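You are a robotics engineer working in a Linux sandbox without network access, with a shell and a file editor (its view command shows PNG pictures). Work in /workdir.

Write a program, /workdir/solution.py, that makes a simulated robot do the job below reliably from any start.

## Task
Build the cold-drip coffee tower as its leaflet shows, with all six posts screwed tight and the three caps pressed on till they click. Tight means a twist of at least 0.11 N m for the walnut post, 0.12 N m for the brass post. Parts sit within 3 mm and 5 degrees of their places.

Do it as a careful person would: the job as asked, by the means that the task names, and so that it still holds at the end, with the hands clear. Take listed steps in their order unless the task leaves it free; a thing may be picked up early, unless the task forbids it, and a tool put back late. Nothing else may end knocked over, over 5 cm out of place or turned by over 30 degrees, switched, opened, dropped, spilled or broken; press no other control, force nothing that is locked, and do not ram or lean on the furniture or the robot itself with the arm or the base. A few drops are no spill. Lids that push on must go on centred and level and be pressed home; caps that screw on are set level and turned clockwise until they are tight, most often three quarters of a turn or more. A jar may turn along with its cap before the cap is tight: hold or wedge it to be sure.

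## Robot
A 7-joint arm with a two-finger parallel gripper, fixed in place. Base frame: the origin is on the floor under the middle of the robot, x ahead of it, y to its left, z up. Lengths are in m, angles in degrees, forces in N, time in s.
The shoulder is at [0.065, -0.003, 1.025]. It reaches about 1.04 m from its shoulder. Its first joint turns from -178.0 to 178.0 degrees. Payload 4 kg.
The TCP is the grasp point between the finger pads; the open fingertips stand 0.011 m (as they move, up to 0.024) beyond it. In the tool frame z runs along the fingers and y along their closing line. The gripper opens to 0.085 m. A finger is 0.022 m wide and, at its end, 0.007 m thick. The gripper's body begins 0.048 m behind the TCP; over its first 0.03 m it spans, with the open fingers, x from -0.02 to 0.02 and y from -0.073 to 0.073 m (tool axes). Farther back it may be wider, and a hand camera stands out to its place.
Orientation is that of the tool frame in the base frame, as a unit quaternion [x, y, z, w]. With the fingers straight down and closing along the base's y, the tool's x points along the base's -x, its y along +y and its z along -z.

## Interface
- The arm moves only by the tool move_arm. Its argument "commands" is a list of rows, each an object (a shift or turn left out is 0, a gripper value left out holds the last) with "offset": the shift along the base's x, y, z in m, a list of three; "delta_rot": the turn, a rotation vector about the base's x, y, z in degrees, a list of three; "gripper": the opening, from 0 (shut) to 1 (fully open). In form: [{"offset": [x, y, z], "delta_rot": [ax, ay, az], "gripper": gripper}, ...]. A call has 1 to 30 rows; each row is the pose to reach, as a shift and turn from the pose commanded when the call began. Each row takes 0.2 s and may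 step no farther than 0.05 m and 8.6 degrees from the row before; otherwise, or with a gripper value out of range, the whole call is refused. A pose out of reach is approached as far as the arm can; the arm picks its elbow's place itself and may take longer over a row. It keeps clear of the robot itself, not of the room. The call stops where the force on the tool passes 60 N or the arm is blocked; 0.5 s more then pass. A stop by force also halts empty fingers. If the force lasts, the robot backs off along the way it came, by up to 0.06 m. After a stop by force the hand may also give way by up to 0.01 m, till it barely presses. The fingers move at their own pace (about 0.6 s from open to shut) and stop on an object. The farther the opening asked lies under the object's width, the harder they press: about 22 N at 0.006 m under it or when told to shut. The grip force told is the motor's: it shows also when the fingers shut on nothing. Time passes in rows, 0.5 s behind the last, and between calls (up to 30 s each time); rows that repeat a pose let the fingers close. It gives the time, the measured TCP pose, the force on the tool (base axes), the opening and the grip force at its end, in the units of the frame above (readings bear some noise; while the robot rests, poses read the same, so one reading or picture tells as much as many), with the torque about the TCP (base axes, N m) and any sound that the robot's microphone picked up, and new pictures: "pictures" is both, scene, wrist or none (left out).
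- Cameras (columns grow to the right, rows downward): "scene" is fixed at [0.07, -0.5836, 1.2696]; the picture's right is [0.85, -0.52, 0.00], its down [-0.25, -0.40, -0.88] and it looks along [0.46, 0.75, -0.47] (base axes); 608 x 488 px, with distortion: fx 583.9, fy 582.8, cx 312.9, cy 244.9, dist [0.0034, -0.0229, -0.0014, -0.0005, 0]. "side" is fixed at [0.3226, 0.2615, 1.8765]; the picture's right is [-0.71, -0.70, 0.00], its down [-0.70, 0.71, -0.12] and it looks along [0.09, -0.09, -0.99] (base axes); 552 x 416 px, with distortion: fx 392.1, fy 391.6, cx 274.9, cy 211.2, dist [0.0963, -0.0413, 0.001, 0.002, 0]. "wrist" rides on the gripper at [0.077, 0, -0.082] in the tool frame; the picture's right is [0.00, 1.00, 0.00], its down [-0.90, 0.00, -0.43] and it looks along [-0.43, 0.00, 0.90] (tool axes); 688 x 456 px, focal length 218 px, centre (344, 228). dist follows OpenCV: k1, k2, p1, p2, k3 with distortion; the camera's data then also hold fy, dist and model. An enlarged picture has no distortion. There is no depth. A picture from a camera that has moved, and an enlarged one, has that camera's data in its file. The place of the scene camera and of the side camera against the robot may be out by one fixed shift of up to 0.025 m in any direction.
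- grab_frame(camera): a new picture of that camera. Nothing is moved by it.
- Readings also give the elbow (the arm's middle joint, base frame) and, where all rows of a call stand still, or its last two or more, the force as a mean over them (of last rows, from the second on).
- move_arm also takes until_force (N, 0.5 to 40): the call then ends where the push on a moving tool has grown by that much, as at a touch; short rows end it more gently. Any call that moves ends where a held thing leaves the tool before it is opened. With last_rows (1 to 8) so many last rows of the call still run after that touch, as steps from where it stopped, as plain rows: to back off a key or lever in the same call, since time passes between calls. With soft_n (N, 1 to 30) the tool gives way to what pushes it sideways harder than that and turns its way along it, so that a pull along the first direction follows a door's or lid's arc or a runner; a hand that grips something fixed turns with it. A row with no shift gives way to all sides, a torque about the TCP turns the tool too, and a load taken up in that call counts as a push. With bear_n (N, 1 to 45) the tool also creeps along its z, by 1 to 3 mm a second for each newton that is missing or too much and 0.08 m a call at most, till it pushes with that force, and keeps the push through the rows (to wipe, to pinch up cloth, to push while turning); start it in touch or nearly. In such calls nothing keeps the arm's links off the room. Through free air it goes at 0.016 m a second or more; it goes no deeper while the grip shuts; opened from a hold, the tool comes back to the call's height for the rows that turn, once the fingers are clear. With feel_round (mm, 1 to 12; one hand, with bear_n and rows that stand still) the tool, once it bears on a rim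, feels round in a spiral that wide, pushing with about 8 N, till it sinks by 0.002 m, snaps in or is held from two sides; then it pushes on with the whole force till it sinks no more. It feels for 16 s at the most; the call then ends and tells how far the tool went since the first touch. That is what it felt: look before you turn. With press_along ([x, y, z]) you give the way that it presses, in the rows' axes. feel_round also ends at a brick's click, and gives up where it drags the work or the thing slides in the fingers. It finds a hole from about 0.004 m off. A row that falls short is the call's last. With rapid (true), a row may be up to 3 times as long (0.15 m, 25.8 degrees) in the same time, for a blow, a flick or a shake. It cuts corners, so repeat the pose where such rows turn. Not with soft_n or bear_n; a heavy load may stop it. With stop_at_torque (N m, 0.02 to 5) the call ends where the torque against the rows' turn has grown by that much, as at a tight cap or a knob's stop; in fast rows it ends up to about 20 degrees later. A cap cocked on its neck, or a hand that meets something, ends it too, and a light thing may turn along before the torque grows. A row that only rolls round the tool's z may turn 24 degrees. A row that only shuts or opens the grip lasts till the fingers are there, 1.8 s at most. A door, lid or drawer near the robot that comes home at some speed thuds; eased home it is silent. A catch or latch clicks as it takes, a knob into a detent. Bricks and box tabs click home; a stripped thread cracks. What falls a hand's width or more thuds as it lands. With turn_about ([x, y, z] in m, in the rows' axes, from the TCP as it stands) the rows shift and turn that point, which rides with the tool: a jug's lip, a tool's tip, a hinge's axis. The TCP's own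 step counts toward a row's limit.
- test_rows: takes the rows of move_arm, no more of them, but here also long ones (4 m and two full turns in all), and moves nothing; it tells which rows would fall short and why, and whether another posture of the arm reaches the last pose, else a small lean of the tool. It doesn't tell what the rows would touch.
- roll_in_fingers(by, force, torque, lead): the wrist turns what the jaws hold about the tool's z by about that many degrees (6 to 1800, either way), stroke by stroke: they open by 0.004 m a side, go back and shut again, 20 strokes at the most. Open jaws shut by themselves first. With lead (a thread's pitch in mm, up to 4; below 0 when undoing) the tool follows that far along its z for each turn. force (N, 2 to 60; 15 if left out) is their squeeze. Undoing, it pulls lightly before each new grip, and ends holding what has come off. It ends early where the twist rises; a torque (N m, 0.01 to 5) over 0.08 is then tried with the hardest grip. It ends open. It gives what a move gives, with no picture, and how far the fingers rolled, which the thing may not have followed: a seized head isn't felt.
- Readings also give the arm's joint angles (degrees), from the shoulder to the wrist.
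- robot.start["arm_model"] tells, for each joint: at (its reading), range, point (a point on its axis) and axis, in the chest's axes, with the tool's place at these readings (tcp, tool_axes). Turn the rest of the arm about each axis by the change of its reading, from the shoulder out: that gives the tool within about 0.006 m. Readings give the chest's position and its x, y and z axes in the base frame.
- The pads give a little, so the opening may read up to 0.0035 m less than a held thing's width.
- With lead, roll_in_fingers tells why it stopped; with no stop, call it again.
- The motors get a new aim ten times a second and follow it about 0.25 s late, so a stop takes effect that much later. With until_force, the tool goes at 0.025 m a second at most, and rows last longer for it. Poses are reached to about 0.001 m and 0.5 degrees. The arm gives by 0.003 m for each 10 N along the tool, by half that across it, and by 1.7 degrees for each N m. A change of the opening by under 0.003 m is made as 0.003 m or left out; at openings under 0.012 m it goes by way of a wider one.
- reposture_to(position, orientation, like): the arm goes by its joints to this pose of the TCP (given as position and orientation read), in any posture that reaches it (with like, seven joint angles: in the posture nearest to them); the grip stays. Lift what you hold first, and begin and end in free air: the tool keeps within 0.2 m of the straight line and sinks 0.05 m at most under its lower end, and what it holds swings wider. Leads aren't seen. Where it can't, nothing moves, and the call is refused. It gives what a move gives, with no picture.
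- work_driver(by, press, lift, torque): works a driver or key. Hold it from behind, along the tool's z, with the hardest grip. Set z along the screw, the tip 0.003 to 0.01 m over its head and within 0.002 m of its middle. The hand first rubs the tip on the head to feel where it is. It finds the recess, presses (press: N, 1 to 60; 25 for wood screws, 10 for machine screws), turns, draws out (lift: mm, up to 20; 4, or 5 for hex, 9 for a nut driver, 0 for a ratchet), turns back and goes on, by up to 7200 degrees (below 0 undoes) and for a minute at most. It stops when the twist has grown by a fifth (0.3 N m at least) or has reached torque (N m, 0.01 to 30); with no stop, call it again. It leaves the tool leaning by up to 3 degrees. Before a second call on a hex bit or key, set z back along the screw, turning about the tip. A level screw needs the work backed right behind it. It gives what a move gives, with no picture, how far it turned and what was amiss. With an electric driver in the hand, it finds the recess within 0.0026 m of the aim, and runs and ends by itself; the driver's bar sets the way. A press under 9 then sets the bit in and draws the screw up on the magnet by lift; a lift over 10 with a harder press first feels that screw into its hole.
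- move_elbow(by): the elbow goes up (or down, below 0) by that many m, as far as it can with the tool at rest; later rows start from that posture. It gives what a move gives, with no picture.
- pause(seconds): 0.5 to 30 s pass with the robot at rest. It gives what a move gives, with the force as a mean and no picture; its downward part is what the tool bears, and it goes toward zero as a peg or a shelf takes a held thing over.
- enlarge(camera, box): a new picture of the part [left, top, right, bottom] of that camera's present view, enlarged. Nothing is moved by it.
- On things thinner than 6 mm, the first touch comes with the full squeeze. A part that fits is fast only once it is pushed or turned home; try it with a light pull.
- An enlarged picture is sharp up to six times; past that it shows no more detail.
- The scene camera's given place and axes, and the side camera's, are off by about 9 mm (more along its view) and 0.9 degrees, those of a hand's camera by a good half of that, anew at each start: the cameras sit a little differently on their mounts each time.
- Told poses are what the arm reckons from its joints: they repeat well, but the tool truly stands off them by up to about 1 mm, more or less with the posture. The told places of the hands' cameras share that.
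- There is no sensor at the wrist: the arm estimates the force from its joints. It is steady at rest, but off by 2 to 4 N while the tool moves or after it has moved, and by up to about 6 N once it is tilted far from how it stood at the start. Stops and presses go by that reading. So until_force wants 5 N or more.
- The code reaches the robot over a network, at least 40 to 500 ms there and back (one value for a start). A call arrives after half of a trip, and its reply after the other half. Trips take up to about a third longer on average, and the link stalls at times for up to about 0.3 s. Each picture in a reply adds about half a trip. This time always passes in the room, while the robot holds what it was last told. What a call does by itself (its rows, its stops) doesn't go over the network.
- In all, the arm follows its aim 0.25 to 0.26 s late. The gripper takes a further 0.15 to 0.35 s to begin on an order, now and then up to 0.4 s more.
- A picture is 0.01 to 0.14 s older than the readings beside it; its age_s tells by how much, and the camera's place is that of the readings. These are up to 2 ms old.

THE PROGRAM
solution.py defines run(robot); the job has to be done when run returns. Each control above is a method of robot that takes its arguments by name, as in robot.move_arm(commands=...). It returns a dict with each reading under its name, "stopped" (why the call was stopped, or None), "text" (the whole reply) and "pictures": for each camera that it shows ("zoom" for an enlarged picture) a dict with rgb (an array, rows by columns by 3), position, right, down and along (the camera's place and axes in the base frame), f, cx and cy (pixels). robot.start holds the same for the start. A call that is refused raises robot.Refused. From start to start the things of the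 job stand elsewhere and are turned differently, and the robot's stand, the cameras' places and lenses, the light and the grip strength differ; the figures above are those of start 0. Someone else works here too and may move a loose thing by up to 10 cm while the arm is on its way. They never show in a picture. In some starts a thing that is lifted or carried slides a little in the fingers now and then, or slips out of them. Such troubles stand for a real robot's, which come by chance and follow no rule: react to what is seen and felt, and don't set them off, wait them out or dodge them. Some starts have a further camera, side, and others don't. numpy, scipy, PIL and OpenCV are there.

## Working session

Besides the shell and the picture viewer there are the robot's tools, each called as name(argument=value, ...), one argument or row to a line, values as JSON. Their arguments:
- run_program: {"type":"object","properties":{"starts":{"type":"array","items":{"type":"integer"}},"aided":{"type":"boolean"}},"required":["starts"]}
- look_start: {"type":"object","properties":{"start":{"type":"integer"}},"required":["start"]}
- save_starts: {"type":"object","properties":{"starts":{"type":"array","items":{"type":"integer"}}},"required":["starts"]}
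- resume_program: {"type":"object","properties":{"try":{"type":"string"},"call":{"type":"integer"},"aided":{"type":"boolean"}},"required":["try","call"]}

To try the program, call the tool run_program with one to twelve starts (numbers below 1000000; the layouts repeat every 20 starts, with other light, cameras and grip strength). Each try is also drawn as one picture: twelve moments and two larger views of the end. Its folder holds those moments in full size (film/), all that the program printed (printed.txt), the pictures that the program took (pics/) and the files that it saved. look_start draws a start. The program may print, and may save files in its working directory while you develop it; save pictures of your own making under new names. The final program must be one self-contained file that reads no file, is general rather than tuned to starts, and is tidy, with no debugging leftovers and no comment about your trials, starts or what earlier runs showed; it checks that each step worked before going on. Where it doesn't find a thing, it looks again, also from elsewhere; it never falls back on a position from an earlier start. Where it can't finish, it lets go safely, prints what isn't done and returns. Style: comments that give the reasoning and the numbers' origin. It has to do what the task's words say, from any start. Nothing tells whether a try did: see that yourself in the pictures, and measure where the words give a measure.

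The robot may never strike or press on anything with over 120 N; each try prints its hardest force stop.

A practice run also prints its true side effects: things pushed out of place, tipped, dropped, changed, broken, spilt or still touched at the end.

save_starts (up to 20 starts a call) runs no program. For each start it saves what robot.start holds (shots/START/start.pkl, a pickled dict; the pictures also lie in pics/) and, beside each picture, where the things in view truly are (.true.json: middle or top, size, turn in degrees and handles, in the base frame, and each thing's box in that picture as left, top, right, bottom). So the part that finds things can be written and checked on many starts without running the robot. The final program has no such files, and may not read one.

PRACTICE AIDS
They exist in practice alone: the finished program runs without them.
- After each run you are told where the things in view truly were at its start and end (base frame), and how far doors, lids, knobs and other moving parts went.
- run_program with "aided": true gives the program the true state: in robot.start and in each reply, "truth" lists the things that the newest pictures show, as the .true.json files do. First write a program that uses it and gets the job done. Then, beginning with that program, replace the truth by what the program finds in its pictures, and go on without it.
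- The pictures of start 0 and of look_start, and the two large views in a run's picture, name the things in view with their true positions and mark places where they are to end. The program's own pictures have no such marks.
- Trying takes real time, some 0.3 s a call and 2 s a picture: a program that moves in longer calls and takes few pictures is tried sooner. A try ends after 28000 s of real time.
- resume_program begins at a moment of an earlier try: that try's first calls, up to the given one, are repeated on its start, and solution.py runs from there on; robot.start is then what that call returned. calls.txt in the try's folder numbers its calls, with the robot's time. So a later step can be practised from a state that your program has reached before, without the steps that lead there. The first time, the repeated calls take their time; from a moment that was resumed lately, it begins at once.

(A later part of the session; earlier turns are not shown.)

```bash
cd /workdir; cat src/e_plan.py
```

```text
# ---------------------------------------------------------------------------- planning

TABLE = 0.75                # nominal; the true height is measured
TRAY, RAILS = 8 * MM, 8 * MM    # the trays' thickness, and the shelves' supports on them
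CLEAR, SLIDE = 16 * MM, 10 * MM     # kept on the way all round, and further under a part, which may slide
STOREY = 25 * MM            # the steps in which a way climbs
GRID = 4 * MM               # the spacing of the spots that are searched
HOVER = 25 * MM             # the clearance at which a way ends
PAD_HALF_WIDTH, PAD_LENGTH = 11 * MM, 38 * MM


class Grip:
    """How a part is held, in mm: its width there, the stretch of its axis where the pads can bear,
    how far over its foot they must stay to build it in, and how far off its axis they close."""

    def __init__(self, width, band, low, offset=0):
        self.width, self.band, self.low = width * MM, np.arange(*band) * MM, low * MM
        self.opening = self.width + 14 * MM
        self.offset = offset * MM * level(60)           # midway between two of a shelf's holes


# Tall parts are held high enough for the hand to pass over the studs of the posts around them.
# A shelf is wider than the hand opens, so one finger goes into its big hole.
GRIPS = {BEAKER: Grip(58, (0, 70), 38), LID: Grip(58, (7, 17), 8),
         WALNUT_POST: Grip(23.4, (0, 108), 78), SHELF: Grip(53.2, (0, 10), -5, 50.2),
         CUP: Grip(49.8, (29, 70), 44), SCREEN: Grip(11.8, (4, 82), 68),
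         BRASS_POST: Grip(17.3, (0, 105), 76), CAP: Grip(19, (0, 14), 3),
         JAR: Grip(55.8, (44, 95), 66), JAR_LID: Grip(16, (18, 31), 19)}


class Seat:
    """A place for a part, at an offset from the thing that takes it.  The part goes in by `entry`,
    but stops `rest` short of home till it is screwed or pressed."""

    def __init__(self, shape, on, offset=(0, 0, 0), entry=0.0, rest=0.0):
        self.shape, self.on, self.offset, self.entry, self.rest = shape, on, np.array(offset), entry, rest
        self.on_table = on.shape is shape

    @property
    def goal(self):
        return Thing(self.shape, self.on.world(self.offset), self.on.axes)

    def holds(self, thing):
        """Whether the thing sits here, by the task's measure of 3 mm and 5 degrees."""
        miss = thing.middle - self.goal.middle
        miss[2] -= np.clip(miss[2], 0, self.rest)
        return thing.shape is self.shape and norm(miss) < 3 * MM and thing.tilt < 5


def rolls(thing):
    """The turns about its own axis that leave a thing as it is and the fingers closing about level."""
    if thing.shape.trio:
        return [0, 120, 240]
    if 30 < thing.tilt < 150:
        return [heading_of(thing.axes[2]) + roll for roll in (0, 180, 20, 200, -20, 160)]
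    return range(0, 360, 15)


def hold(shape, heading, lean, height, depth, floors):
    """A part in the tool's frame, and how many mm of it the pads bear on.

    The pads cross the axis at `height`, `depth` from their tips, unless they must back away from
    one of the floors; these are given as (upward direction, level) in the part's frame."""
    grip, tip = GRIPS[shape], fingertip(GRIPS[shape].width)
    pose = Pose.pointing(grip.offset + UP * height, heading, lean)
    pose = pose.shifted((depth - tip) * pose.way)
    for up, floor in floors * 2:
        x, y, z = up @ pose.axes
        lowest = up @ pose.tcp + z * tip - abs(x) * PAD_HALF_WIDTH - abs(y) * grip.opening / 2
        pose = pose.shifted(pose.axes @ [x, 0, z] / (x * x + z * z) * max(0, floor - lowest))
    x, _, z = pose.local(grip.offset + grip.band[:, None] * UP).T
    bearing = (np.abs(x) < PAD_HALF_WIDTH) & (z < tip) & (z > tip - PAD_LENGTH)
    return pose.holding(Thing(shape, np.zeros(3))), bearing.sum()


def backed(pose, held):
    """The pose drawn back along the fingers till their tips are clear of the part."""
    depth = fingertip(GRIPS[held.shape].opening) - held.skin()[:, 2].min()
    return pose.shifted(-pose.way * max(depth + HOVER, 0.045))


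def lean_cost(pose):
    """A leaning hand feels forces less truly and needs more room; 20 degrees count as 1."""
    return (angle_between(pose.way, -UP) / 20) ** 2


class Room:
    """What is known of the table and the things on it, and the ways among them."""

    def __init__(self):
        self.table, self.board, self.loose, self.tower = TABLE, np.zeros((0, 3)), [], Tower()
        self.edges = (0.3, -0.4, 0.8)       # of the table; till they are measured, of what is in view
        self.misses = []            # the poses of grasps that failed

    def things(self):
        return self.loose + self.tower.parts

    def obstacles(self, but=None):
        return np.concatenate([self.board] + [thing.skin() for thing in self.things() if thing is not but])

    def spots(self):
        """Where a part may rest: within reach on the table, a tray or its rails, or on the tower."""
        grid = np.stack(np.meshgrid(np.arange(0.3, 0.95, GRID), np.arange(-0.4, 0.8, GRID), 0), -1)
        grid = grid[(norm(grid - SHOULDER * FLAT) < 0.92) & (self.inset(grid) > -0.02)]
        layers = [grid + UP * (self.table + height) for height in (0, TRAY, TRAY + RAILS)]
        for part in self.tower.parts:
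            if part.shape in (BASE, SHELF):
                over = norm(grid - part.foot * FLAT) < part.shape.radius
                layers.append(grid[over] + UP * (part.foot[2] + part.shape.profile[-2, 1]))
        return np.concatenate(layers)

    def supports(self, thing):
        """The spots under a thing's middle, those nearest to its lowest point first."""
        spots = self.spots()
        heights = {self.table, *spots[norm((spots - thing.middle) * FLAT) < 4 * MM, 2]}
        return [thing.middle * FLAT + UP * z for z in sorted(heights, key=lambda z: abs(z - thing.bottom))]

    def changes(self, views, shape):
        """Where the middle of a fallen part may be: near something that could bear it, and such
        that most views show something new and of its paints there."""
        grid = self.spots()
        grid = grid[grid[:, 2] == self.table]
        bearers, reach, places = KDTree(self.obstacles()), shape.size / 2, []
        paints = set(shape.paints) - {None}
        maps = [view.change_map() * np.max([view.paint_map(paint) for paint in paints], 0) for view in views]
        if shape.trio:      # a shelf's middle is a hole
            maps = [cv2.dilate(image.astype("f4"), np.ones((51, 51))) for image in maps]
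        for height in np.arange(min(shape.radius, shape.height / 2), 0.36, 6 * MM):
            layer, votes, seen = grid + UP * height, 0, 0
            for view, image in zip(views, maps):
                values, inside = view.read(image, layer)
                votes, seen = votes + (values > 0.25) * inside, seen + inside
            layer = layer[(votes >= 2) & (votes >= 0.55 * seen)]
            gaps = bearers.query(layer, distance_upper_bound=reach)[0]
            places.append(layer[(gaps > 3 * MM) & ((gaps < reach) | (height < min(reach, 0.04) + TRAY))])
        places = np.concatenate(places)
        # What is new may be the tower itself, in front of the place.
        votes = sum((view.read(image, places)[0] > 0.25) & view.sees(places, self.things())
                    for view, image in zip(views, maps))
        return places[votes >= 3]

    def gap(self, pose, opening, points, held=None):
        """How near the arm, and what it holds, come to the points or the trays."""
        gap = min(Hand(pose, opening).gaps(points, self.table + TRAY))
        if held:
            thing = pose.carrying(held)
            near = points[norm(points - thing.middle) < thing.shape.size / 2 + CLEAR + SLIDE]
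            gap = min(gap, thing.distance(np.r_[near, near + SLIDE * UP]).min(initial=1),
                      thing.bottom - SLIDE - self.table - TRAY)
        return gap

    def climb(self, track, opening, held, points):
        """A way along the track that rises and sinks once, just as far as it must, or None.  An empty
        hand keeps to one height."""
        lowest = min(track[0].tcp[2], track[-1].tcp[2])

        @functools.cache
        def at(index, storey):
            return track[index].shifted(UP * (lowest + storey * STOREY - track[index].tcp[2])).within_reach()

        @functools.cache
        def clear(index, storey):
            pose = at(index, storey)
            return (self.gap(pose, opening, points, held) > CLEAR
                    and (pose.reachable() or pose.tcp[2] > track[index].tcp[2] - MM))

        storeys = np.zeros(len(track), int)
        ends = storeys[[0, -1]] = [np.ceil((track[i].tcp[2] - lowest) / STOREY - 0.1) for i in (0, -1)]
        while True:
            if lowest + storeys.max() * STOREY >= self.table + 0.6:     # nearly twice the tower's height
                return None
            storeys = np.minimum(np.maximum.accumulate(storeys), np.maximum.accumulate(storeys[::-1])[::-1])
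            storeys[:] = storeys if held else storeys.max()
            legs = np.maximum(storeys[1:], storeys[:-1])
            arrive, leave = np.r_[storeys[0], legs], np.r_[legs, storeys[-1]]
            blocked = [i for i, top in enumerate(np.maximum(arrive, leave))
                       if not all(clear(i, storey) for storey in range(storeys[i], top + 1))]
            if not blocked:
                break
            storeys[blocked] += 1
        arrive[0], leave[-1] = ends
        way = []
        for i, (first, last) in enumerate(zip(arrive, leave)):
            stair = [at(i, round(storey)) for storey in np.linspace(first, last, abs(last - first) + 1)]
            if len(stair) > 2 or i in (0, len(track) - 1):      # the arm lags a row, so it waits at corners
                stair = stair[:1] * bool(i) + stair + stair[-1:]
            way += stair
        return way[:-1] + track[-1:]

    def route(self, start, end, opening, held, posture):
        """A clear way.  A part is carried low, round things rather than over them, as anyone
        carries what could slip."""
        points, line, ways = self.obstacles(), [start] + sweep(posture, end.posture()), []
        bulge = np.sin(np.linspace(0, np.pi, len(line)))[:, None] * np.cross((end.tcp - start.tcp) * FLAT, UP)
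        for share in (0, 0.15, -0.15, 0.3, -0.3) if held else (0,):
            track = [pose.shifted(share * shift) for pose, shift in zip(line, bulge)]
            if all(pose.within_reach().reachable() for pose in track[1:-1]) or not share:
                ways.append(self.climb(track, opening, held, points))
        if not any(ways):
            raise Trouble("there is no clear way for the arm")
        return min(filter(None, ways), key=lambda way: held and sum(
            norm(b.tcp - a.tcp) * self.peril(b.carrying(held)) for a, b in zip(way, way[1:])))

    def peril(self, part):
        """How bad it would be to lose a part here: the higher the worse, and worst within the 15 cm
        from the table's edge that it might bounce or roll."""
        return 0.05 + part.bottom - self.table + 3 * np.clip(0.15 - self.inset(part.middle), 0, 0.2)

    def column_gaps(self, poses, opening, points):
        """The least gaps of the fingers and of the rest at the poses, and on upwards from the last."""
        top = points[:, 2].max(where=norm((points - poses[-1].tcp) * FLAT) < 0.2, initial=0) + HOVER
        least = np.ones(2)
        for pose in poses + column(poses[-1], top)[1:]:
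            least = np.minimum(least, Hand(pose, opening).gaps(points, self.table + TRAY))
            if least.min() < MM:
                break
        return least

    def way_out(self, thing):
        """The shifts that bring a loose thing to where it can go straight up.  One that has fallen
        against the tower must first come out from under its shelves."""
        away = (thing.middle - self.tower.middle) * FLAT
        ways, points = [[15 * MM * UP]], self.obstacles(but=thing)
        if norm(away) > SHELF.radius + thing.shape.size / 2:
            return ways[0]
        for rise, side, length in itertools.product((6, 30), (0, 25, -25, 50, -50), range(20, 141, 20)):
            out = level(heading_of(away) + side)
            ways.append([(rise * UP + step * out) * MM for step in range(0, length + 1, 10)])
        points = points[norm((points - thing.middle) * FLAT) < 0.14 + thing.shape.size / 2]
        tree, usual = KDTree(points), min(thing.distance(points).min(), 4 * MM)

        @functools.cache
        def squeeze(*shift):
            near = points[tree.query_ball_point(thing.middle + shift, thing.shape.size / 2 + 4 * MM)]
            return usual - thing.shifted(shift).distance(near).min(initial=usual)

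        def cost(way):          # a millimetre too near to something weighs as much as 5 cm of detour
            shifts = way + [way[-1] + UP * up for up in np.arange(0, 0.3, 0.012)]
            return max(squeeze(*shift) for shift in shifts) / MM + norm(way[-1]) / 0.05

        return min(ways, key=cost)

    def station_cost(self, pose, held, shifts, points):
        """What speaks against gripping or letting go at a pose.  The empty hand comes and goes
        along its fingers, the part by the shifts."""
        back, full = backed(pose, held), [pose.shifted(shift) for shift in shifts]
        if not (lean_cost(pose) < 10 and pose.reachable() and full[-1].reachable()
                and back.within_reach().reachable()):
            return np.inf
        empty = [pose] + [step.within_reach() for step in straight(pose, back, 0.025)]
        opening = GRIPS[held.shape].opening
        fingers, rest = self.column_gaps(empty, opening, np.r_[points, pose.carrying(held).skin()])
        if min(fingers, rest) > MM:
            fingers, rest = np.minimum((fingers, rest), self.column_gaps(full, opening, points))
        if fingers < 1.5 * MM or rest < 4 * MM:         # the fingers' place is known best
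            return np.inf
        swivel, _, roll = pose.posture()[3:]            # each term is 1 where it begins to be awkward
        return (lean_cost(pose) + (swivel / 90) ** 2 + (roll / 120) ** 2
                + (4 * MM / fingers) ** 2 + (10 * MM / rest) ** 2)

    def placing(self, held, seat, points):
        """The cost and the roll of the best way to put a held part into a seat."""
        goal, shifts = seat.goal, [UP * (seat.entry + 5 * MM)]
        return min((self.station_cost(Pose.putting(held, goal.rolled(roll)), held, shifts, points), roll)
                   for roll in rolls(goal))

    def picks(self, thing, seat):
        """The ways to take a thing so that it can stand as the seat has it, the plainest first:
        each is a cost so far, the thing's roll and the thing in the tool's frame."""
        shape, grip, goal = thing.shape, GRIPS[thing.shape], seat.goal
        floor = thing.bottom + 2 * MM           # for the fingertips; they may dip between the rails
        if shape is SHELF and thing.bottom > self.table + TRAY + RAILS / 2:
            floor -= RAILS
        middle, length = grip.band.mean(), np.ptp(grip.band)
        places, goal_floor = [(grip.low, 12 * MM)], grip.low
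        if seat.on_table:
            # Held by its middle, a part that is turned over does not swing in the fingers.  Where it
            # is hemmed in, a grip nearer to an end or to the fingertips has to do.
            heights = middle + length * np.array([0, 0.2, -0.2, 0.38, -0.38] if length > 0.03 else [0])
            places = list(itertools.product(heights, (12 * MM, 7 * MM, 3 * MM)))
            goal_floor = goal.bottom - goal.foot[2] + MM
        ways = {}
        for lean, heading in itertools.product(range(-156, 157, 6), (-30, 150) if shape.trio else (0,)):
            # At both ends the fingers must point downwards, within 63 degrees.
            way = Pose.pointing(np.zeros(3), heading, lean).way
            goal_ups = [up for roll in rolls(goal)[:2] if (up := goal.rolled(roll).axes[2]) @ way < -0.45]
            for roll in rolls(thing) if goal_ups else []:
                up = thing.rolled(roll).axes[2]
                floors = [(up, floor - thing.foot[2]), (goal_ups[0], goal_floor)]
                for height, depth in places if up @ way < -0.45 else []:
                    held, bearing = hold(shape, heading, lean, height, depth, floors)
                    if bearing >= 4:
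                        shaky = ((height - middle) / 0.02) ** 2 + 0.012 / depth if seat.on_table else 0
                        key = (lean, heading, roll, *np.round(held.foot / 0.002))
                        ways.setdefault(key, (15 / bearing + shaky, roll, held))
        return sorted(ways.values(),
                      key=lambda way: way[0] + lean_cost(Pose.putting(way[2], thing.rolled(way[1]))))

    def plan(self, thing, seats):
        """How to bring a thing to the first of the seats that can be served, or None.

        The result is the thing's roll, the thing in the tool's frame, the seat and the roll there."""
        others = self.obstacles(but=thing)
        picks, way_out = self.picks(thing, seats[0]) if seats else [], self.way_out(thing)

        @functools.cache
        def picking(index):
            _, roll, held = picks[index]
            pose, width = Pose.putting(held, thing.rolled(roll)), GRIPS[thing.shape].width
            fingers, rest = Hand(pose, width + 3 * MM).gaps(thing.skin(), 0)
            # Closed, the hand must not bear on the wrong place or on another thing.
            if fingers < 0.3 * MM or rest < 2 * MM or min(Hand(pose, width).gaps(others, 0)) < 1.5 * MM:
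                return np.inf
            missed = sum(norm(miss.tcp - pose.tcp) < 0.03 and abs(miss.axes[:, 1] @ pose.axes[:, 1]) > 0.8
                         and angle_between(miss.way, pose.way) < 25 for miss in self.misses)
            return self.station_cost(pose, held, way_out, others) + 20 * missed

        for seat in seats:
            least, best, placings = np.inf, None, {}
            for index, (cost, roll, held) in enumerate(picks):
                if cost + lean_cost(Pose.putting(held, thing.rolled(roll))) > least:
                    break
                if cost + picking(index) < least:
                    key = tuple(np.round(np.r_[held.foot / MM, held.axes.ravel() * 50]))
                    if key not in placings:
                        placings[key] = self.placing(held, seat, others)
                    total = cost + picking(index) + placings[key][0]
                    if total < least:
                        least, best = total, (roll, held, seat, placings[key][1])
            if best:
                return best
        return None

    def viewpoints(self, thing, lens):
        """Poses from which the camera sees a thing closely: two, from sides well apart, if it can."""
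        points, others = self.obstacles(), [other for other in self.things() if other is not thing]
        outward, single = heading_of(thing.middle - SHOULDER), []
        for rise in np.arange(0.05, 0.4, 0.06) + thing.shape.size / 2:
            options = []
            for spin in (60, -60, 30, -30, 90, -90, 0, 130, -130):
                pose = Pose.pointing(thing.middle + UP * rise, outward + spin).within_reach()
                eye = pose.tcp + pose.axes @ lens
                if (pose.reachable() and self.column_gaps([pose], FULL_OPENING, points).min() > 10 * MM
                        and not any(other.hides(thing.middle[None], eye)[0] for other in others)):
                    options.append((pose, eye))
            for (one, eye1), (two, eye2) in itertools.combinations(options, 2):
                if norm(eye1 - eye2) > 0.1:
                    return [one, two]
            single = single or [pose for pose, _ in options[:1]]
        return single

    def mosaic(self, views, height, image):
        """A grid of spots at a height over the table, and the mean of what the views show there;
        0 where fewer than two of them show the spot."""
        grid = np.stack(np.meshgrid(np.arange(0.2, 1.1, GRID), np.arange(-0.5, 0.9, GRID), 0), -1)[:, :, 0]
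        grid = grid + UP * (self.table + height)
        values, inside = map(np.array, zip(*(view.read(image(view), grid) for view in views)))
        seen = inside.sum(0)
        return grid, (values * inside).sum(0, float) * (seen > 1) / (seen + 0.01)

    def find_edges(self, views):
        """The table's near and side edges: its wood runs on for 25 cm or more, a stray patch does not."""
        grid, wood = self.mosaic(views, 0, lambda view: view.paint_map("wood"))
        columns, rows = ((wood > 0.4).sum(axis) * GRID > 0.25 for axis in (0, 1))
        if not (columns.any() and rows.any()):
            raise Trouble("the table is not to be seen")
        self.edges = grid[0, columns, 0].min(), grid[rows, 0, 1].min(), grid[rows, 0, 1].max()

    def inset(self, points):
        """How far within the table's edges the points are."""
        (near, right, left), x, y = self.edges, points[..., 0], points[..., 1]
        return np.min([x - near, y - right, left - y], 0)

    def bare_spots(self, views, radius):
        """Spots of bare table or tray with so much room round them, the handiest first: far from
        things and from the table's edges, and 0.55 m from the shoulder, where the arm is nimblest."""
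        grid, grey = self.mosaic(views, TRAY, lambda view: view.paint_map("grey"))
        wood = self.mosaic(views, 0, lambda view: view.paint_map("wood"))[1]
        # A pin, a rail or a rim on a tray shows as an edge at the same spot in most views.
        edges = self.mosaic(views, TRAY, lambda view: view.edge_map().max(-1))[1]
        tray = (grey > 0.25) & (grey > wood)
        room = GRID * np.maximum(ndimage.distance_transform_edt(~tray & (edges > 0)),
                                 ndimage.distance_transform_edt(tray & (edges < 0.45)))
        spots = grid - TRAY * UP * ~tray[..., None]
        room, spots = room[::3, ::3].ravel(), spots[::3, ::3].reshape(-1, 3)
        free = KDTree(self.obstacles()[:, :2]).query(spots[:, :2])[0]
        options, chosen = [], []
        for spot, bare, gap, inset in zip(spots, room - radius, free - radius, self.inset(spots) - radius):
            if min(bare, inset) > 8 * MM and gap > 0.025:
                options.append((0.06 / gap + 0.02 / bare + 0.08 / (inset + 0.02)
                                + abs(norm((spot - SHOULDER) * FLAT) - 0.55) / 0.1, *spot))
        for _, *spot in sorted(options):
            if all(norm(other - spot) > 0.05 for other in chosen):
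                chosen.append(np.array(spot))
        return chosen[:8]
```

run_program(
  starts=[152,153,154,155,156],
)

```text
start 152: the program ran to its end; ended at 1856 s after 442 calls; force stops 0; side effects: none; picture: runs/025_start152/film.png
truly, at the start (base frame, m): tower base middle [0.52, 0.1, 0.767], turned -90.0 degrees; ring shelf middle [0.468, -0.09, 0.771], turned -90.0 degrees; ring shelf middle [0.64, -0.09, 0.771], turned -90.0 degrees; blue-banded beaker middle [0.721, 0.325, 0.785], turned 86.0 degrees; beaker lid middle [0.44, -0.213, 0.766], turned -90.0 degrees; steel filter cup middle [0.585, 0.245, 0.793], turned -90.0 degrees; drip screen middle [0.53, -0.213, 0.799], turned -90.0 degrees; amber water jar middle [0.585, 0.32, 0.805], turned -90.0 degrees; jar lid middle [0.625, -0.213, 0.774], turned -90.0 degrees; walnut post middle [0.415, 0.415, 0.823], turned -90.0 degrees; brass post middle [0.48, 0.415, 0.819], turned -90.0 degrees; post cap middle [0.658, 0.278, 0.759], turned -80.0 degrees; walnut post middle [0.415, 0.355, 0.823], turned -90.0 degrees; brass post middle [0.48, 0.355, 0.819], turned -90.0 degrees; post cap middle [0.461, 0.227, 0.768], turned -123.0 degrees; walnut post middle [0.415, 0.295, 0.823], turned -90.0 degrees
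truly, at the end (base frame, m): tower base middle [0.52, 0.1, 0.767], turned -90.0 degrees; ring shelf middle [0.521, 0.1, 0.885], turned -90.0 degrees; ring shelf middle [0.521, 0.099, 1.0], turned -89.0 degrees; blue-banded beaker middle [0.521, 0.1, 0.807], turned 71.0 degrees; beaker lid middle [0.521, 0.1, 0.843], turned -29.0 degrees; steel filter cup middle [0.522, 0.1, 0.899], turned -135.0 degrees; drip screen middle [0.521, 0.099, 0.91], turned -42.0 degrees; amber water jar middle [0.521, 0.1, 1.012], turned -104.0 degrees; jar lid middle [0.521, 0.1, 1.069], turned -59.0 degrees; walnut post middle [0.49, 0.047, 0.837], turned -114.0 degrees; brass post middle [0.49, 0.047, 0.951], turned -152.0 degrees; post cap middle [0.49, 0.047, 1.016], turned -41.0 degrees; walnut post middle [0.489, 0.152, 0.837], turned -142.0 degrees; brass post middle [0.489, 0.152, 0.951], turned 124.0 degrees; post cap middle [0.581, 0.1, 1.016], turned 162.0 degrees; walnut post middle [0.581, 0.1, 0.837], turned -114.0 degrees
Step 1 of 17 is done: beaker.
Step 2 of 17 is done: beaker lid.
Step 3 of 17 is done: walnut post.
Step 4 of 17 is done: walnut post.
Step 5 of 17 is done: walnut post.
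Step 6 of 17 is done: shelf.
Step 7 of 17 is done: filter cup.
Step 8 of 17 is done: drip screen.
Step 9 of 17 is done: brass post.
  the brass post has slid down to its stud
Step 10 of 17 is done: brass post.
Step 11 of 17 is done: brass post.
Step 12 of 17 is done: shelf.
Step 13 of 17 is done: cap.
Step 14 of 17 is done: cap.
Step 15 of 17 is done: cap.
Step 16 of 17 is done: jar.
Step 17 of 17 is done: jar lid.
The tower is built.

start 153: the program ran to its end; ended at 1405 s after 340 calls; force stops 0; side effects: none; picture: runs/025_start153/film.png
truly, at the start (base frame, m): tower base middle [0.52, 0.25, 0.767], turned -90.0 degrees; ring shelf middle [0.468, 0.06, 0.771], turned -90.0 degrees; ring shelf middle [0.64, 0.06, 0.771], turned -90.0 degrees; blue-banded beaker middle [0.618, 0.661, 0.785], turned -57.0 degrees; beaker lid middle [0.44, -0.063, 0.766], turned -90.0 degrees; steel filter cup middle [0.585, 0.395, 0.793], turned -90.0 degrees; drip screen middle [0.53, -0.063, 0.799], turned -90.0 degrees; amber water jar middle [0.585, 0.47, 0.805], turned -90.0 degrees; jar lid middle [0.401, -0.152, 0.766], turned -114.0 degrees; walnut post middle [0.415, 0.565, 0.823], turned -90.0 degrees; brass post middle [0.48, 0.565, 0.819], turned -90.0 degrees; post cap middle [0.688, 0.258, 0.76], turned -9.0 degrees; walnut post middle [0.415, 0.505, 0.823], turned -90.0 degrees; brass post middle [0.48, 0.505, 0.819], turned -90.0 degrees; post cap middle [0.465, 0.39, 0.768], turned 0.0 degrees; walnut post middle [0.415, 0.445, 0.823], turned -90.0 degrees
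truly, at the end (base frame, m): tower base middle [0.52, 0.249, 0.767], turned -89.0 degrees; ring shelf middle [0.521, 0.249, 0.885], turned -89.0 degrees; ring shelf middle [0.521, 0.249, 1.0], turned -89.0 degrees; blue-banded beaker middle [0.519, 0.249, 0.807], turned -146.0 degrees; beaker lid middle [0.519, 0.249, 0.843], turned -90.0 degrees; steel filter cup middle [0.521, 0.249, 0.899], turned -119.0 degrees; drip screen middle [0.521, 0.249, 0.91], turned -44.0 degrees; amber water jar middle [0.521, 0.249, 1.012], turned -104.0 degrees; jar lid middle [0.521, 0.25, 1.069], turned -52.0 degrees; walnut post middle [0.49, 0.196, 0.837], turned -99.0 degrees; brass post middle [0.49, 0.196, 0.951], turned -138.0 degrees; post cap middle [0.49, 0.196, 1.016], turned 7.0 degrees; walnut post middle [0.489, 0.302, 0.837], turned -55.0 degrees; brass post middle [0.489, 0.302, 0.951], turned -113.0 degrees; post cap middle [0.581, 0.25, 1.016], turned -45.0 degrees; walnut post middle [0.581, 0.25, 0.837], turned -98.0 degrees
Step 1 of 17 is done: beaker.
Step 2 of 17 is done: beaker lid.
Step 3 of 17 is done: walnut post.
Step 4 of 17 is done: walnut post.
Step 5 of 17 is done: walnut post.
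Step 6 of 17 is done: shelf.
Step 7 of 17 is done: filter cup.
Step 8 of 17 is done: drip screen.
Step 9 of 17 is done: brass post.
Step 10 of 17 is done: brass post.
Step 11 of 17 is done: brass post.
Step 12 of 17 is done: shelf.
Step 13 of 17 is done: cap.
Step 14 of 17 is done: cap.
Step 15 of 17 is done: cap.
Step 16 of 17 is done: jar.
Step 17 of 17 is done: jar lid.
The tower is built.

start 154: the program ran to its end; ended at 1452 s after 344 calls; force stops 0; side effects: none; picture: runs/025_start154/film.png
truly, at the start (base frame, m): tower base middle [0.52, 0.3, 0.767], turned -90.0 degrees; ring shelf middle [0.468, 0.11, 0.771], turned -90.0 degrees; ring shelf middle [0.64, 0.11, 0.771], turned -90.0 degrees; blue-banded beaker middle [0.585, 0.605, 0.793], turned -90.0 degrees; beaker lid middle [0.44, -0.013, 0.766], turned -90.0 degrees; steel filter cup middle [0.585, 0.445, 0.793], turned -90.0 degrees; drip screen middle [0.53, -0.013, 0.799], turned -90.0 degrees; amber water jar middle [0.585, 0.52, 0.805], turned -90.0 degrees; jar lid middle [0.478, -0.093, 0.766], turned -92.0 degrees; walnut post middle [0.415, 0.615, 0.823], turned -90.0 degrees; brass post middle [0.48, 0.615, 0.819], turned -90.0 degrees; post cap middle [0.398, 0.365, 0.76], turned 49.0 degrees; walnut post middle [0.415, 0.555, 0.823], turned -90.0 degrees; brass post middle [0.48, 0.555, 0.819], turned -90.0 degrees; post cap middle [0.465, 0.44, 0.768], turned 0.0 degrees; walnut post middle [0.415, 0.495, 0.823], turned -90.0 degrees
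truly, at the end (base frame, m): tower base middle [0.52, 0.3, 0.767], turned -90.0 degrees; ring shelf middle [0.521, 0.3, 0.885], turned -90.0 degrees; ring shelf middle [0.521, 0.3, 1.0], turned -90.0 degrees; blue-banded beaker middle [0.521, 0.3, 0.807], turned -135.0 degrees; beaker lid middle [0.521, 0.3, 0.843], turned -90.0 degrees; steel filter cup middle [0.521, 0.3, 0.899], turned -119.0 degrees; drip screen middle [0.52, 0.299, 0.91], turned -60.0 degrees; amber water jar middle [0.522, 0.3, 1.012], turned -104.0 degrees; jar lid middle [0.522, 0.3, 1.069], turned -48.0 degrees; walnut post middle [0.49, 0.247, 0.837], turned -114.0 degrees; brass post middle [0.49, 0.247, 0.951], turned -138.0 degrees; post cap middle [0.581, 0.3, 1.016], turned -41.0 degrees; walnut post middle [0.489, 0.353, 0.837], turned -53.0 degrees; brass post middle [0.489, 0.353, 0.951], turned -121.0 degrees; post cap middle [0.489, 0.353, 1.016], turned -30.0 degrees; walnut post middle [0.581, 0.3, 0.837], turned -98.0 degrees
Step 1 of 17 is done: beaker.
Step 2 of 17 is done: beaker lid.
Step 3 of 17 is done: walnut post.
Step 4 of 17 is done: walnut post.
Step 5 of 17 is done: walnut post.
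Step 6 of 17 is done: shelf.
Step 7 of 17 is done: filter cup.
Step 8 of 17 is done: drip screen.
Step 9 of 17 is done: brass post.
Step 10 of 17 is done: brass post.
Step 11 of 17 is done: brass post.
Step 12 of 17 is done: shelf.
Step 13 of 17 is done: cap.
Step 14 of 17 is done: cap.
Step 15 of 17 is done: cap.
Step 16 of 17 is done: jar.
Step 17 of 17 is done: jar lid.
The tower is built.

start 155: the program ran to its end; ended at 1597 s after 357 calls; force stops 0; side effects: none; picture: runs/025_start155/film.png
truly, at the start (base frame, m): tower base middle [0.62, 0.15, 0.767], turned -90.0 degrees; ring shelf middle [0.568, -0.04, 0.771], turned -90.0 degrees; ring shelf middle [0.74, -0.04, 0.771], turned -90.0 degrees; blue-banded beaker middle [0.824, 0.294, 0.785], turned 9.0 degrees; beaker lid middle [0.54, -0.163, 0.766], turned -90.0 degrees; steel filter cup middle [0.685, 0.295, 0.793], turned -90.0 degrees; drip screen middle [0.63, -0.163, 0.799], turned -90.0 degrees; amber water jar middle [0.685, 0.37, 0.805], turned -90.0 degrees; jar lid middle [0.725, -0.163, 0.774], turned -90.0 degrees; walnut post middle [0.515, 0.465, 0.823], turned -90.0 degrees; brass post middle [0.58, 0.465, 0.819], turned -90.0 degrees; post cap middle [0.761, 0.346, 0.76], turned -45.0 degrees; walnut post middle [0.515, 0.405, 0.823], turned -90.0 degrees; brass post middle [0.58, 0.405, 0.819], turned -90.0 degrees; post cap middle [0.565, 0.29, 0.768], turned 0.0 degrees; walnut post middle [0.515, 0.345, 0.823], turned -90.0 degrees
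truly, at the end (base frame, m): tower base middle [0.62, 0.15, 0.767], turned -89.0 degrees; ring shelf middle [0.621, 0.15, 0.885], turned -90.0 degrees; ring shelf middle [0.621, 0.149, 1.0], turned -89.0 degrees; blue-banded beaker middle [0.621, 0.15, 0.807], turned -21.0 degrees; beaker lid middle [0.621, 0.15, 0.843], turned -29.0 degrees; steel filter cup middle [0.621, 0.15, 0.899], turned -135.0 degrees; drip screen middle [0.621, 0.15, 0.91], turned -59.0 degrees; amber water jar middle [0.622, 0.149, 1.012], turned -106.0 degrees; jar lid middle [0.622, 0.149, 1.069], turned -60.0 degrees; walnut post middle [0.59, 0.097, 0.837], turned -112.0 degrees; brass post middle [0.59, 0.097, 0.951], turned -140.0 degrees; post cap middle [0.59, 0.097, 1.016], turned -59.0 degrees; walnut post middle [0.589, 0.202, 0.837], turned -148.0 degrees; brass post middle [0.589, 0.202, 0.951], turned -130.0 degrees; post cap middle [0.681, 0.15, 1.016], turned -59.0 degrees; walnut post middle [0.681, 0.15, 0.837], turned -112.0 degrees
Step 1 of 17 is done: beaker.
Step 2 of 17 is done: beaker lid.
Step 3 of 17 is done: walnut post.
Step 4 of 17 is done: walnut post.
Step 5 of 17 is done: walnut post.
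Step 6 of 17 is done: shelf.
Step 7 of 17 is done: filter cup.
Step 8 of 17 is done: drip screen.
Step 9 of 17 is done: brass post.
Step 10 of 17 is done: brass post.
Step 11 of 17 is done: brass post.
Step 12 of 17 is done: shelf.
Step 13 of 17 is done: cap.
Step 14 of 17 is done: cap.
Step 15 of 17 is done: cap.
Step 16 of 17 is done: jar.
Step 17 of 17 is done: jar lid.
The tower is built.

start 156: the program ran to its end; ended at 1446 s after 348 calls; force stops 0; side effects: none; picture: runs/025_start156/film.png
truly, at the start (base frame, m): tower base middle [0.52, 0.25, 0.767], turned -90.0 degrees; ring shelf middle [0.468, 0.06, 0.771], turned -90.0 degrees; ring shelf middle [0.64, 0.06, 0.771], turned -90.0 degrees; blue-banded beaker middle [0.604, 0.675, 0.785], turned -179.0 degrees; beaker lid middle [0.44, -0.063, 0.766], turned -90.0 degrees; steel filter cup middle [0.585, 0.395, 0.793], turned -90.0 degrees; drip screen middle [0.53, -0.063, 0.799], turned -90.0 degrees; amber water jar middle [0.585, 0.47, 0.805], turned -90.0 degrees; jar lid middle [0.395, -0.171, 0.766], turned 45.0 degrees; walnut post middle [0.415, 0.565, 0.823], turned -90.0 degrees; brass post middle [0.48, 0.565, 0.819], turned -90.0 degrees; post cap middle [0.377, 0.293, 0.76], turned 136.0 degrees; walnut post middle [0.415, 0.505, 0.823], turned -90.0 degrees; brass post middle [0.48, 0.505, 0.819], turned -90.0 degrees; post cap middle [0.465, 0.39, 0.768], turned 0.0 degrees; walnut post middle [0.415, 0.445, 0.823], turned -90.0 degrees
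truly, at the end (base frame, m): tower base middle [0.52, 0.25, 0.767], turned -90.0 degrees; ring shelf middle [0.521, 0.25, 0.885], turned -90.0 degrees; ring shelf middle [0.521, 0.25, 1.0], turned -90.0 degrees; blue-banded beaker middle [0.521, 0.25, 0.807], turned 90.0 degrees; beaker lid middle [0.521, 0.249, 0.843], turned -91.0 degrees; steel filter cup middle [0.52, 0.249, 0.899], turned -120.0 degrees; drip screen middle [0.52, 0.249, 0.91], turned -44.0 degrees; amber water jar middle [0.521, 0.251, 1.012], turned -105.0 degrees; jar lid middle [0.521, 0.251, 1.069], turned 106.0 degrees; walnut post middle [0.49, 0.197, 0.837], turned -98.0 degrees; brass post middle [0.49, 0.197, 0.951], turned -138.0 degrees; post cap middle [0.581, 0.25, 1.016], turned 47.0 degrees; walnut post middle [0.49, 0.303, 0.837], turned -87.0 degrees; brass post middle [0.49, 0.303, 0.951], turned -120.0 degrees; post cap middle [0.49, 0.303, 1.016], turned -46.0 degrees; walnut post middle [0.581, 0.25, 0.837], turned -98.0 degrees
Step 1 of 17 is done: beaker.
Step 2 of 17 is done: beaker lid.
Step 3 of 17 is done: walnut post.
Step 4 of 17 is done: walnut post.
Step 5 of 17 is done: walnut post.
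Step 6 of 17 is done: shelf.
Step 7 of 17 is done: filter cup.
Step 8 of 17 is done: drip screen.
Step 9 of 17 is done: brass post.
Step 10 of 17 is done: brass post.
Step 11 of 17 is done: brass post.
Step 12 of 17 is done: shelf.
Step 13 of 17 is done: cap.
Step 14 of 17 is done: cap.
Step 15 of 17 is done: cap.
Step 16 of 17 is done: jar.
Step 17 of 17 is done: jar lid.
The tower is built.
```

```bash
cd /workdir; cmp solution.py /tmp/solution_run024.py && cmp solution.py runs/025_start152/solution.py && echo same; export OMP_NUM_THREADS=1; python - <<'E'
import cv2,glob,numpy as np
ims=[]
for d in sorted(glob.glob('runs/025_start*')):
    im=cv2.resize(cv2.imread(sorted(glob.glob(d+'/film/*.png'))[-1])[0:300,170:470],(560,560),interpolation=cv2.INTER_CUBIC)
    cv2.putText(im,d[-3:],(8,550),0,1,(0,255,255),2); ims.append(im)
while len(ims)%3: ims.append(np.zeros_like(ims[0]))
cv2.imwrite('pics/ends.png',np.vstack([np.hstack(ims[i:i+3]) for i in range(0,len(ims),3)]))
E
grep -n -i -E "open\(|imwrite|pickle|truth|debug|start [0-9]|np\.(load|save)" solution.py; python -m py_compile solution.py && echo compiles; grep -h "^  " runs/024_*/printed.txt runs/025_*/printed.txt | sort | uniq -c; grep -c "^  " runs/024_*/printed.txt runs/025_*/printed.txt
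```

```text
same
compiles
      1   the beaker is not where it was seen
      1   the brass post has slid down to its stud
      8   the cap is not where it was seen
      1   the fingers did not get hold of the beaker lid
      5   the hand cannot get at the brass post
      1   the jar lid is not where it was seen
      3   the part slipped out of the fingers
runs/024_start140/printed.txt:0
runs/024_start141/printed.txt:0
runs/024_start142/printed.txt:1
runs/024_start143/printed.txt:0
runs/024_start144/printed.txt:1
runs/024_start145/printed.txt:6
runs/024_start146/printed.txt:8
runs/024_start147/printed.txt:1
runs/024_start148/printed.txt:0
runs/024_start149/printed.txt:0
runs/024_start150/printed.txt:0
runs/024_start151/printed.txt:2
runs/025_start152/printed.txt:1
runs/025_start153/printed.txt:0
runs/025_start154/printed.txt:0
runs/025_start155/printed.txt:0
runs/025_start156/printed.txt:0
```

View /workdir/pics/ends.png

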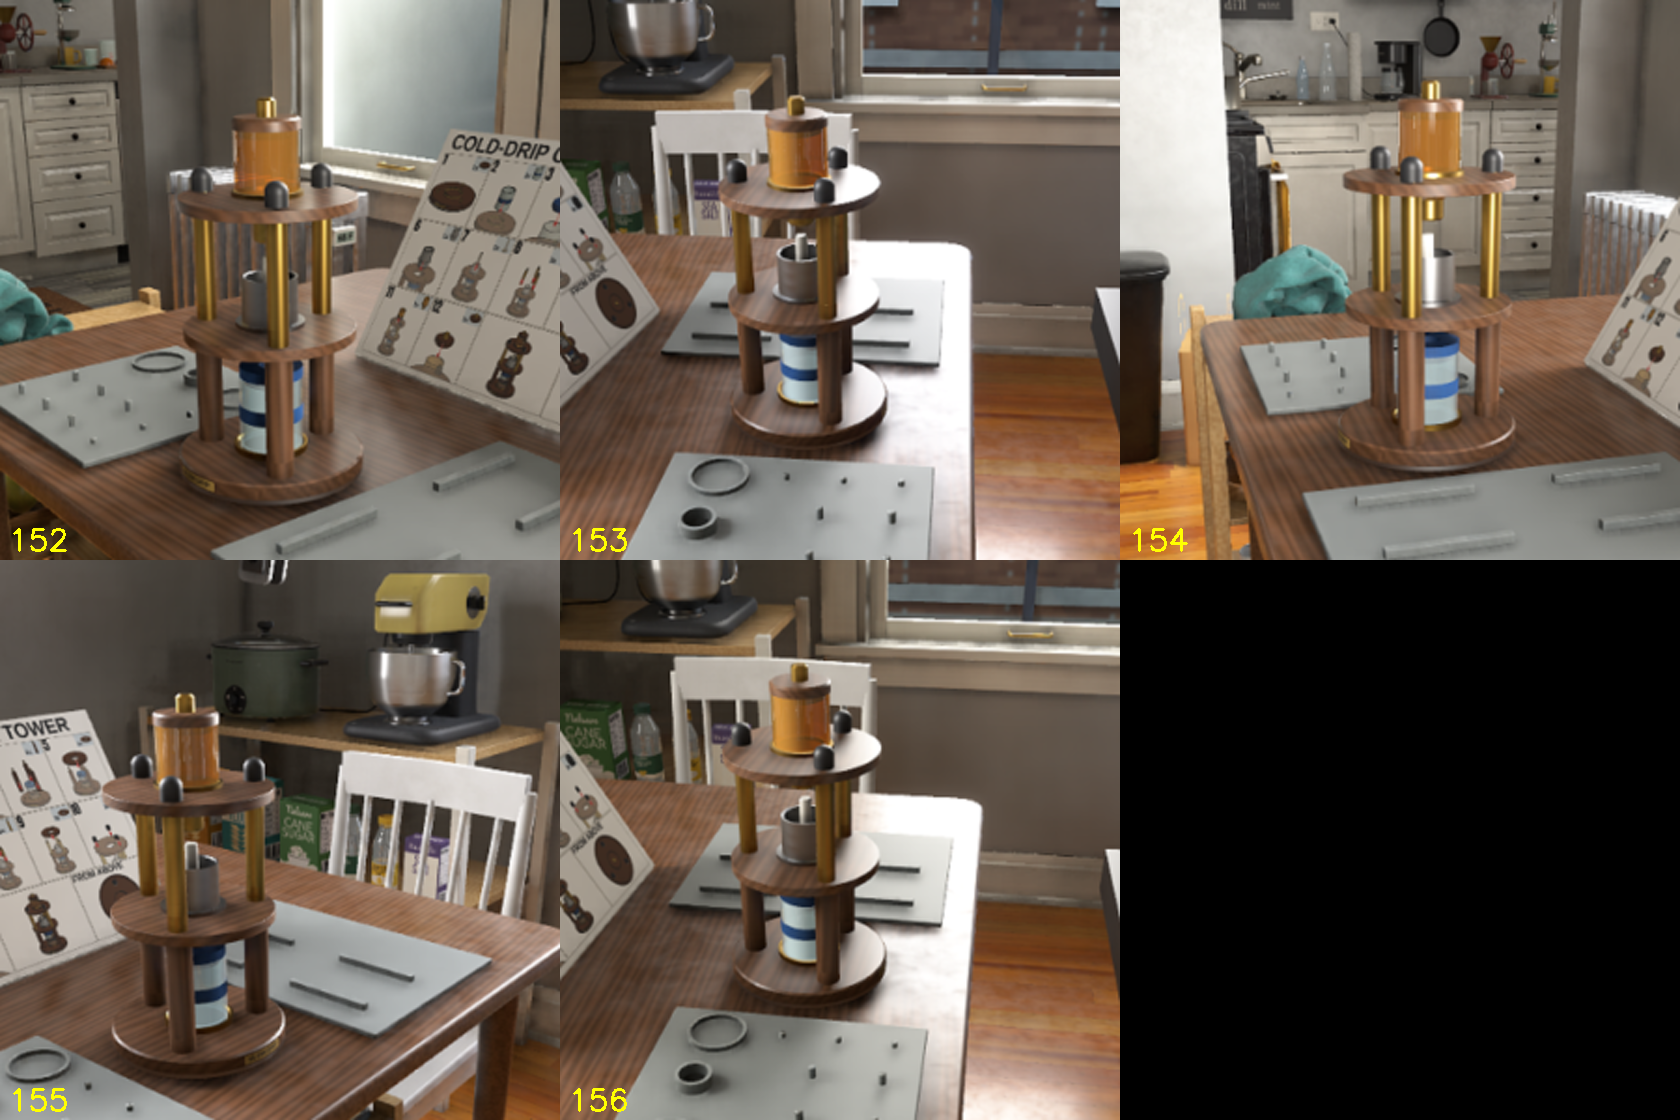

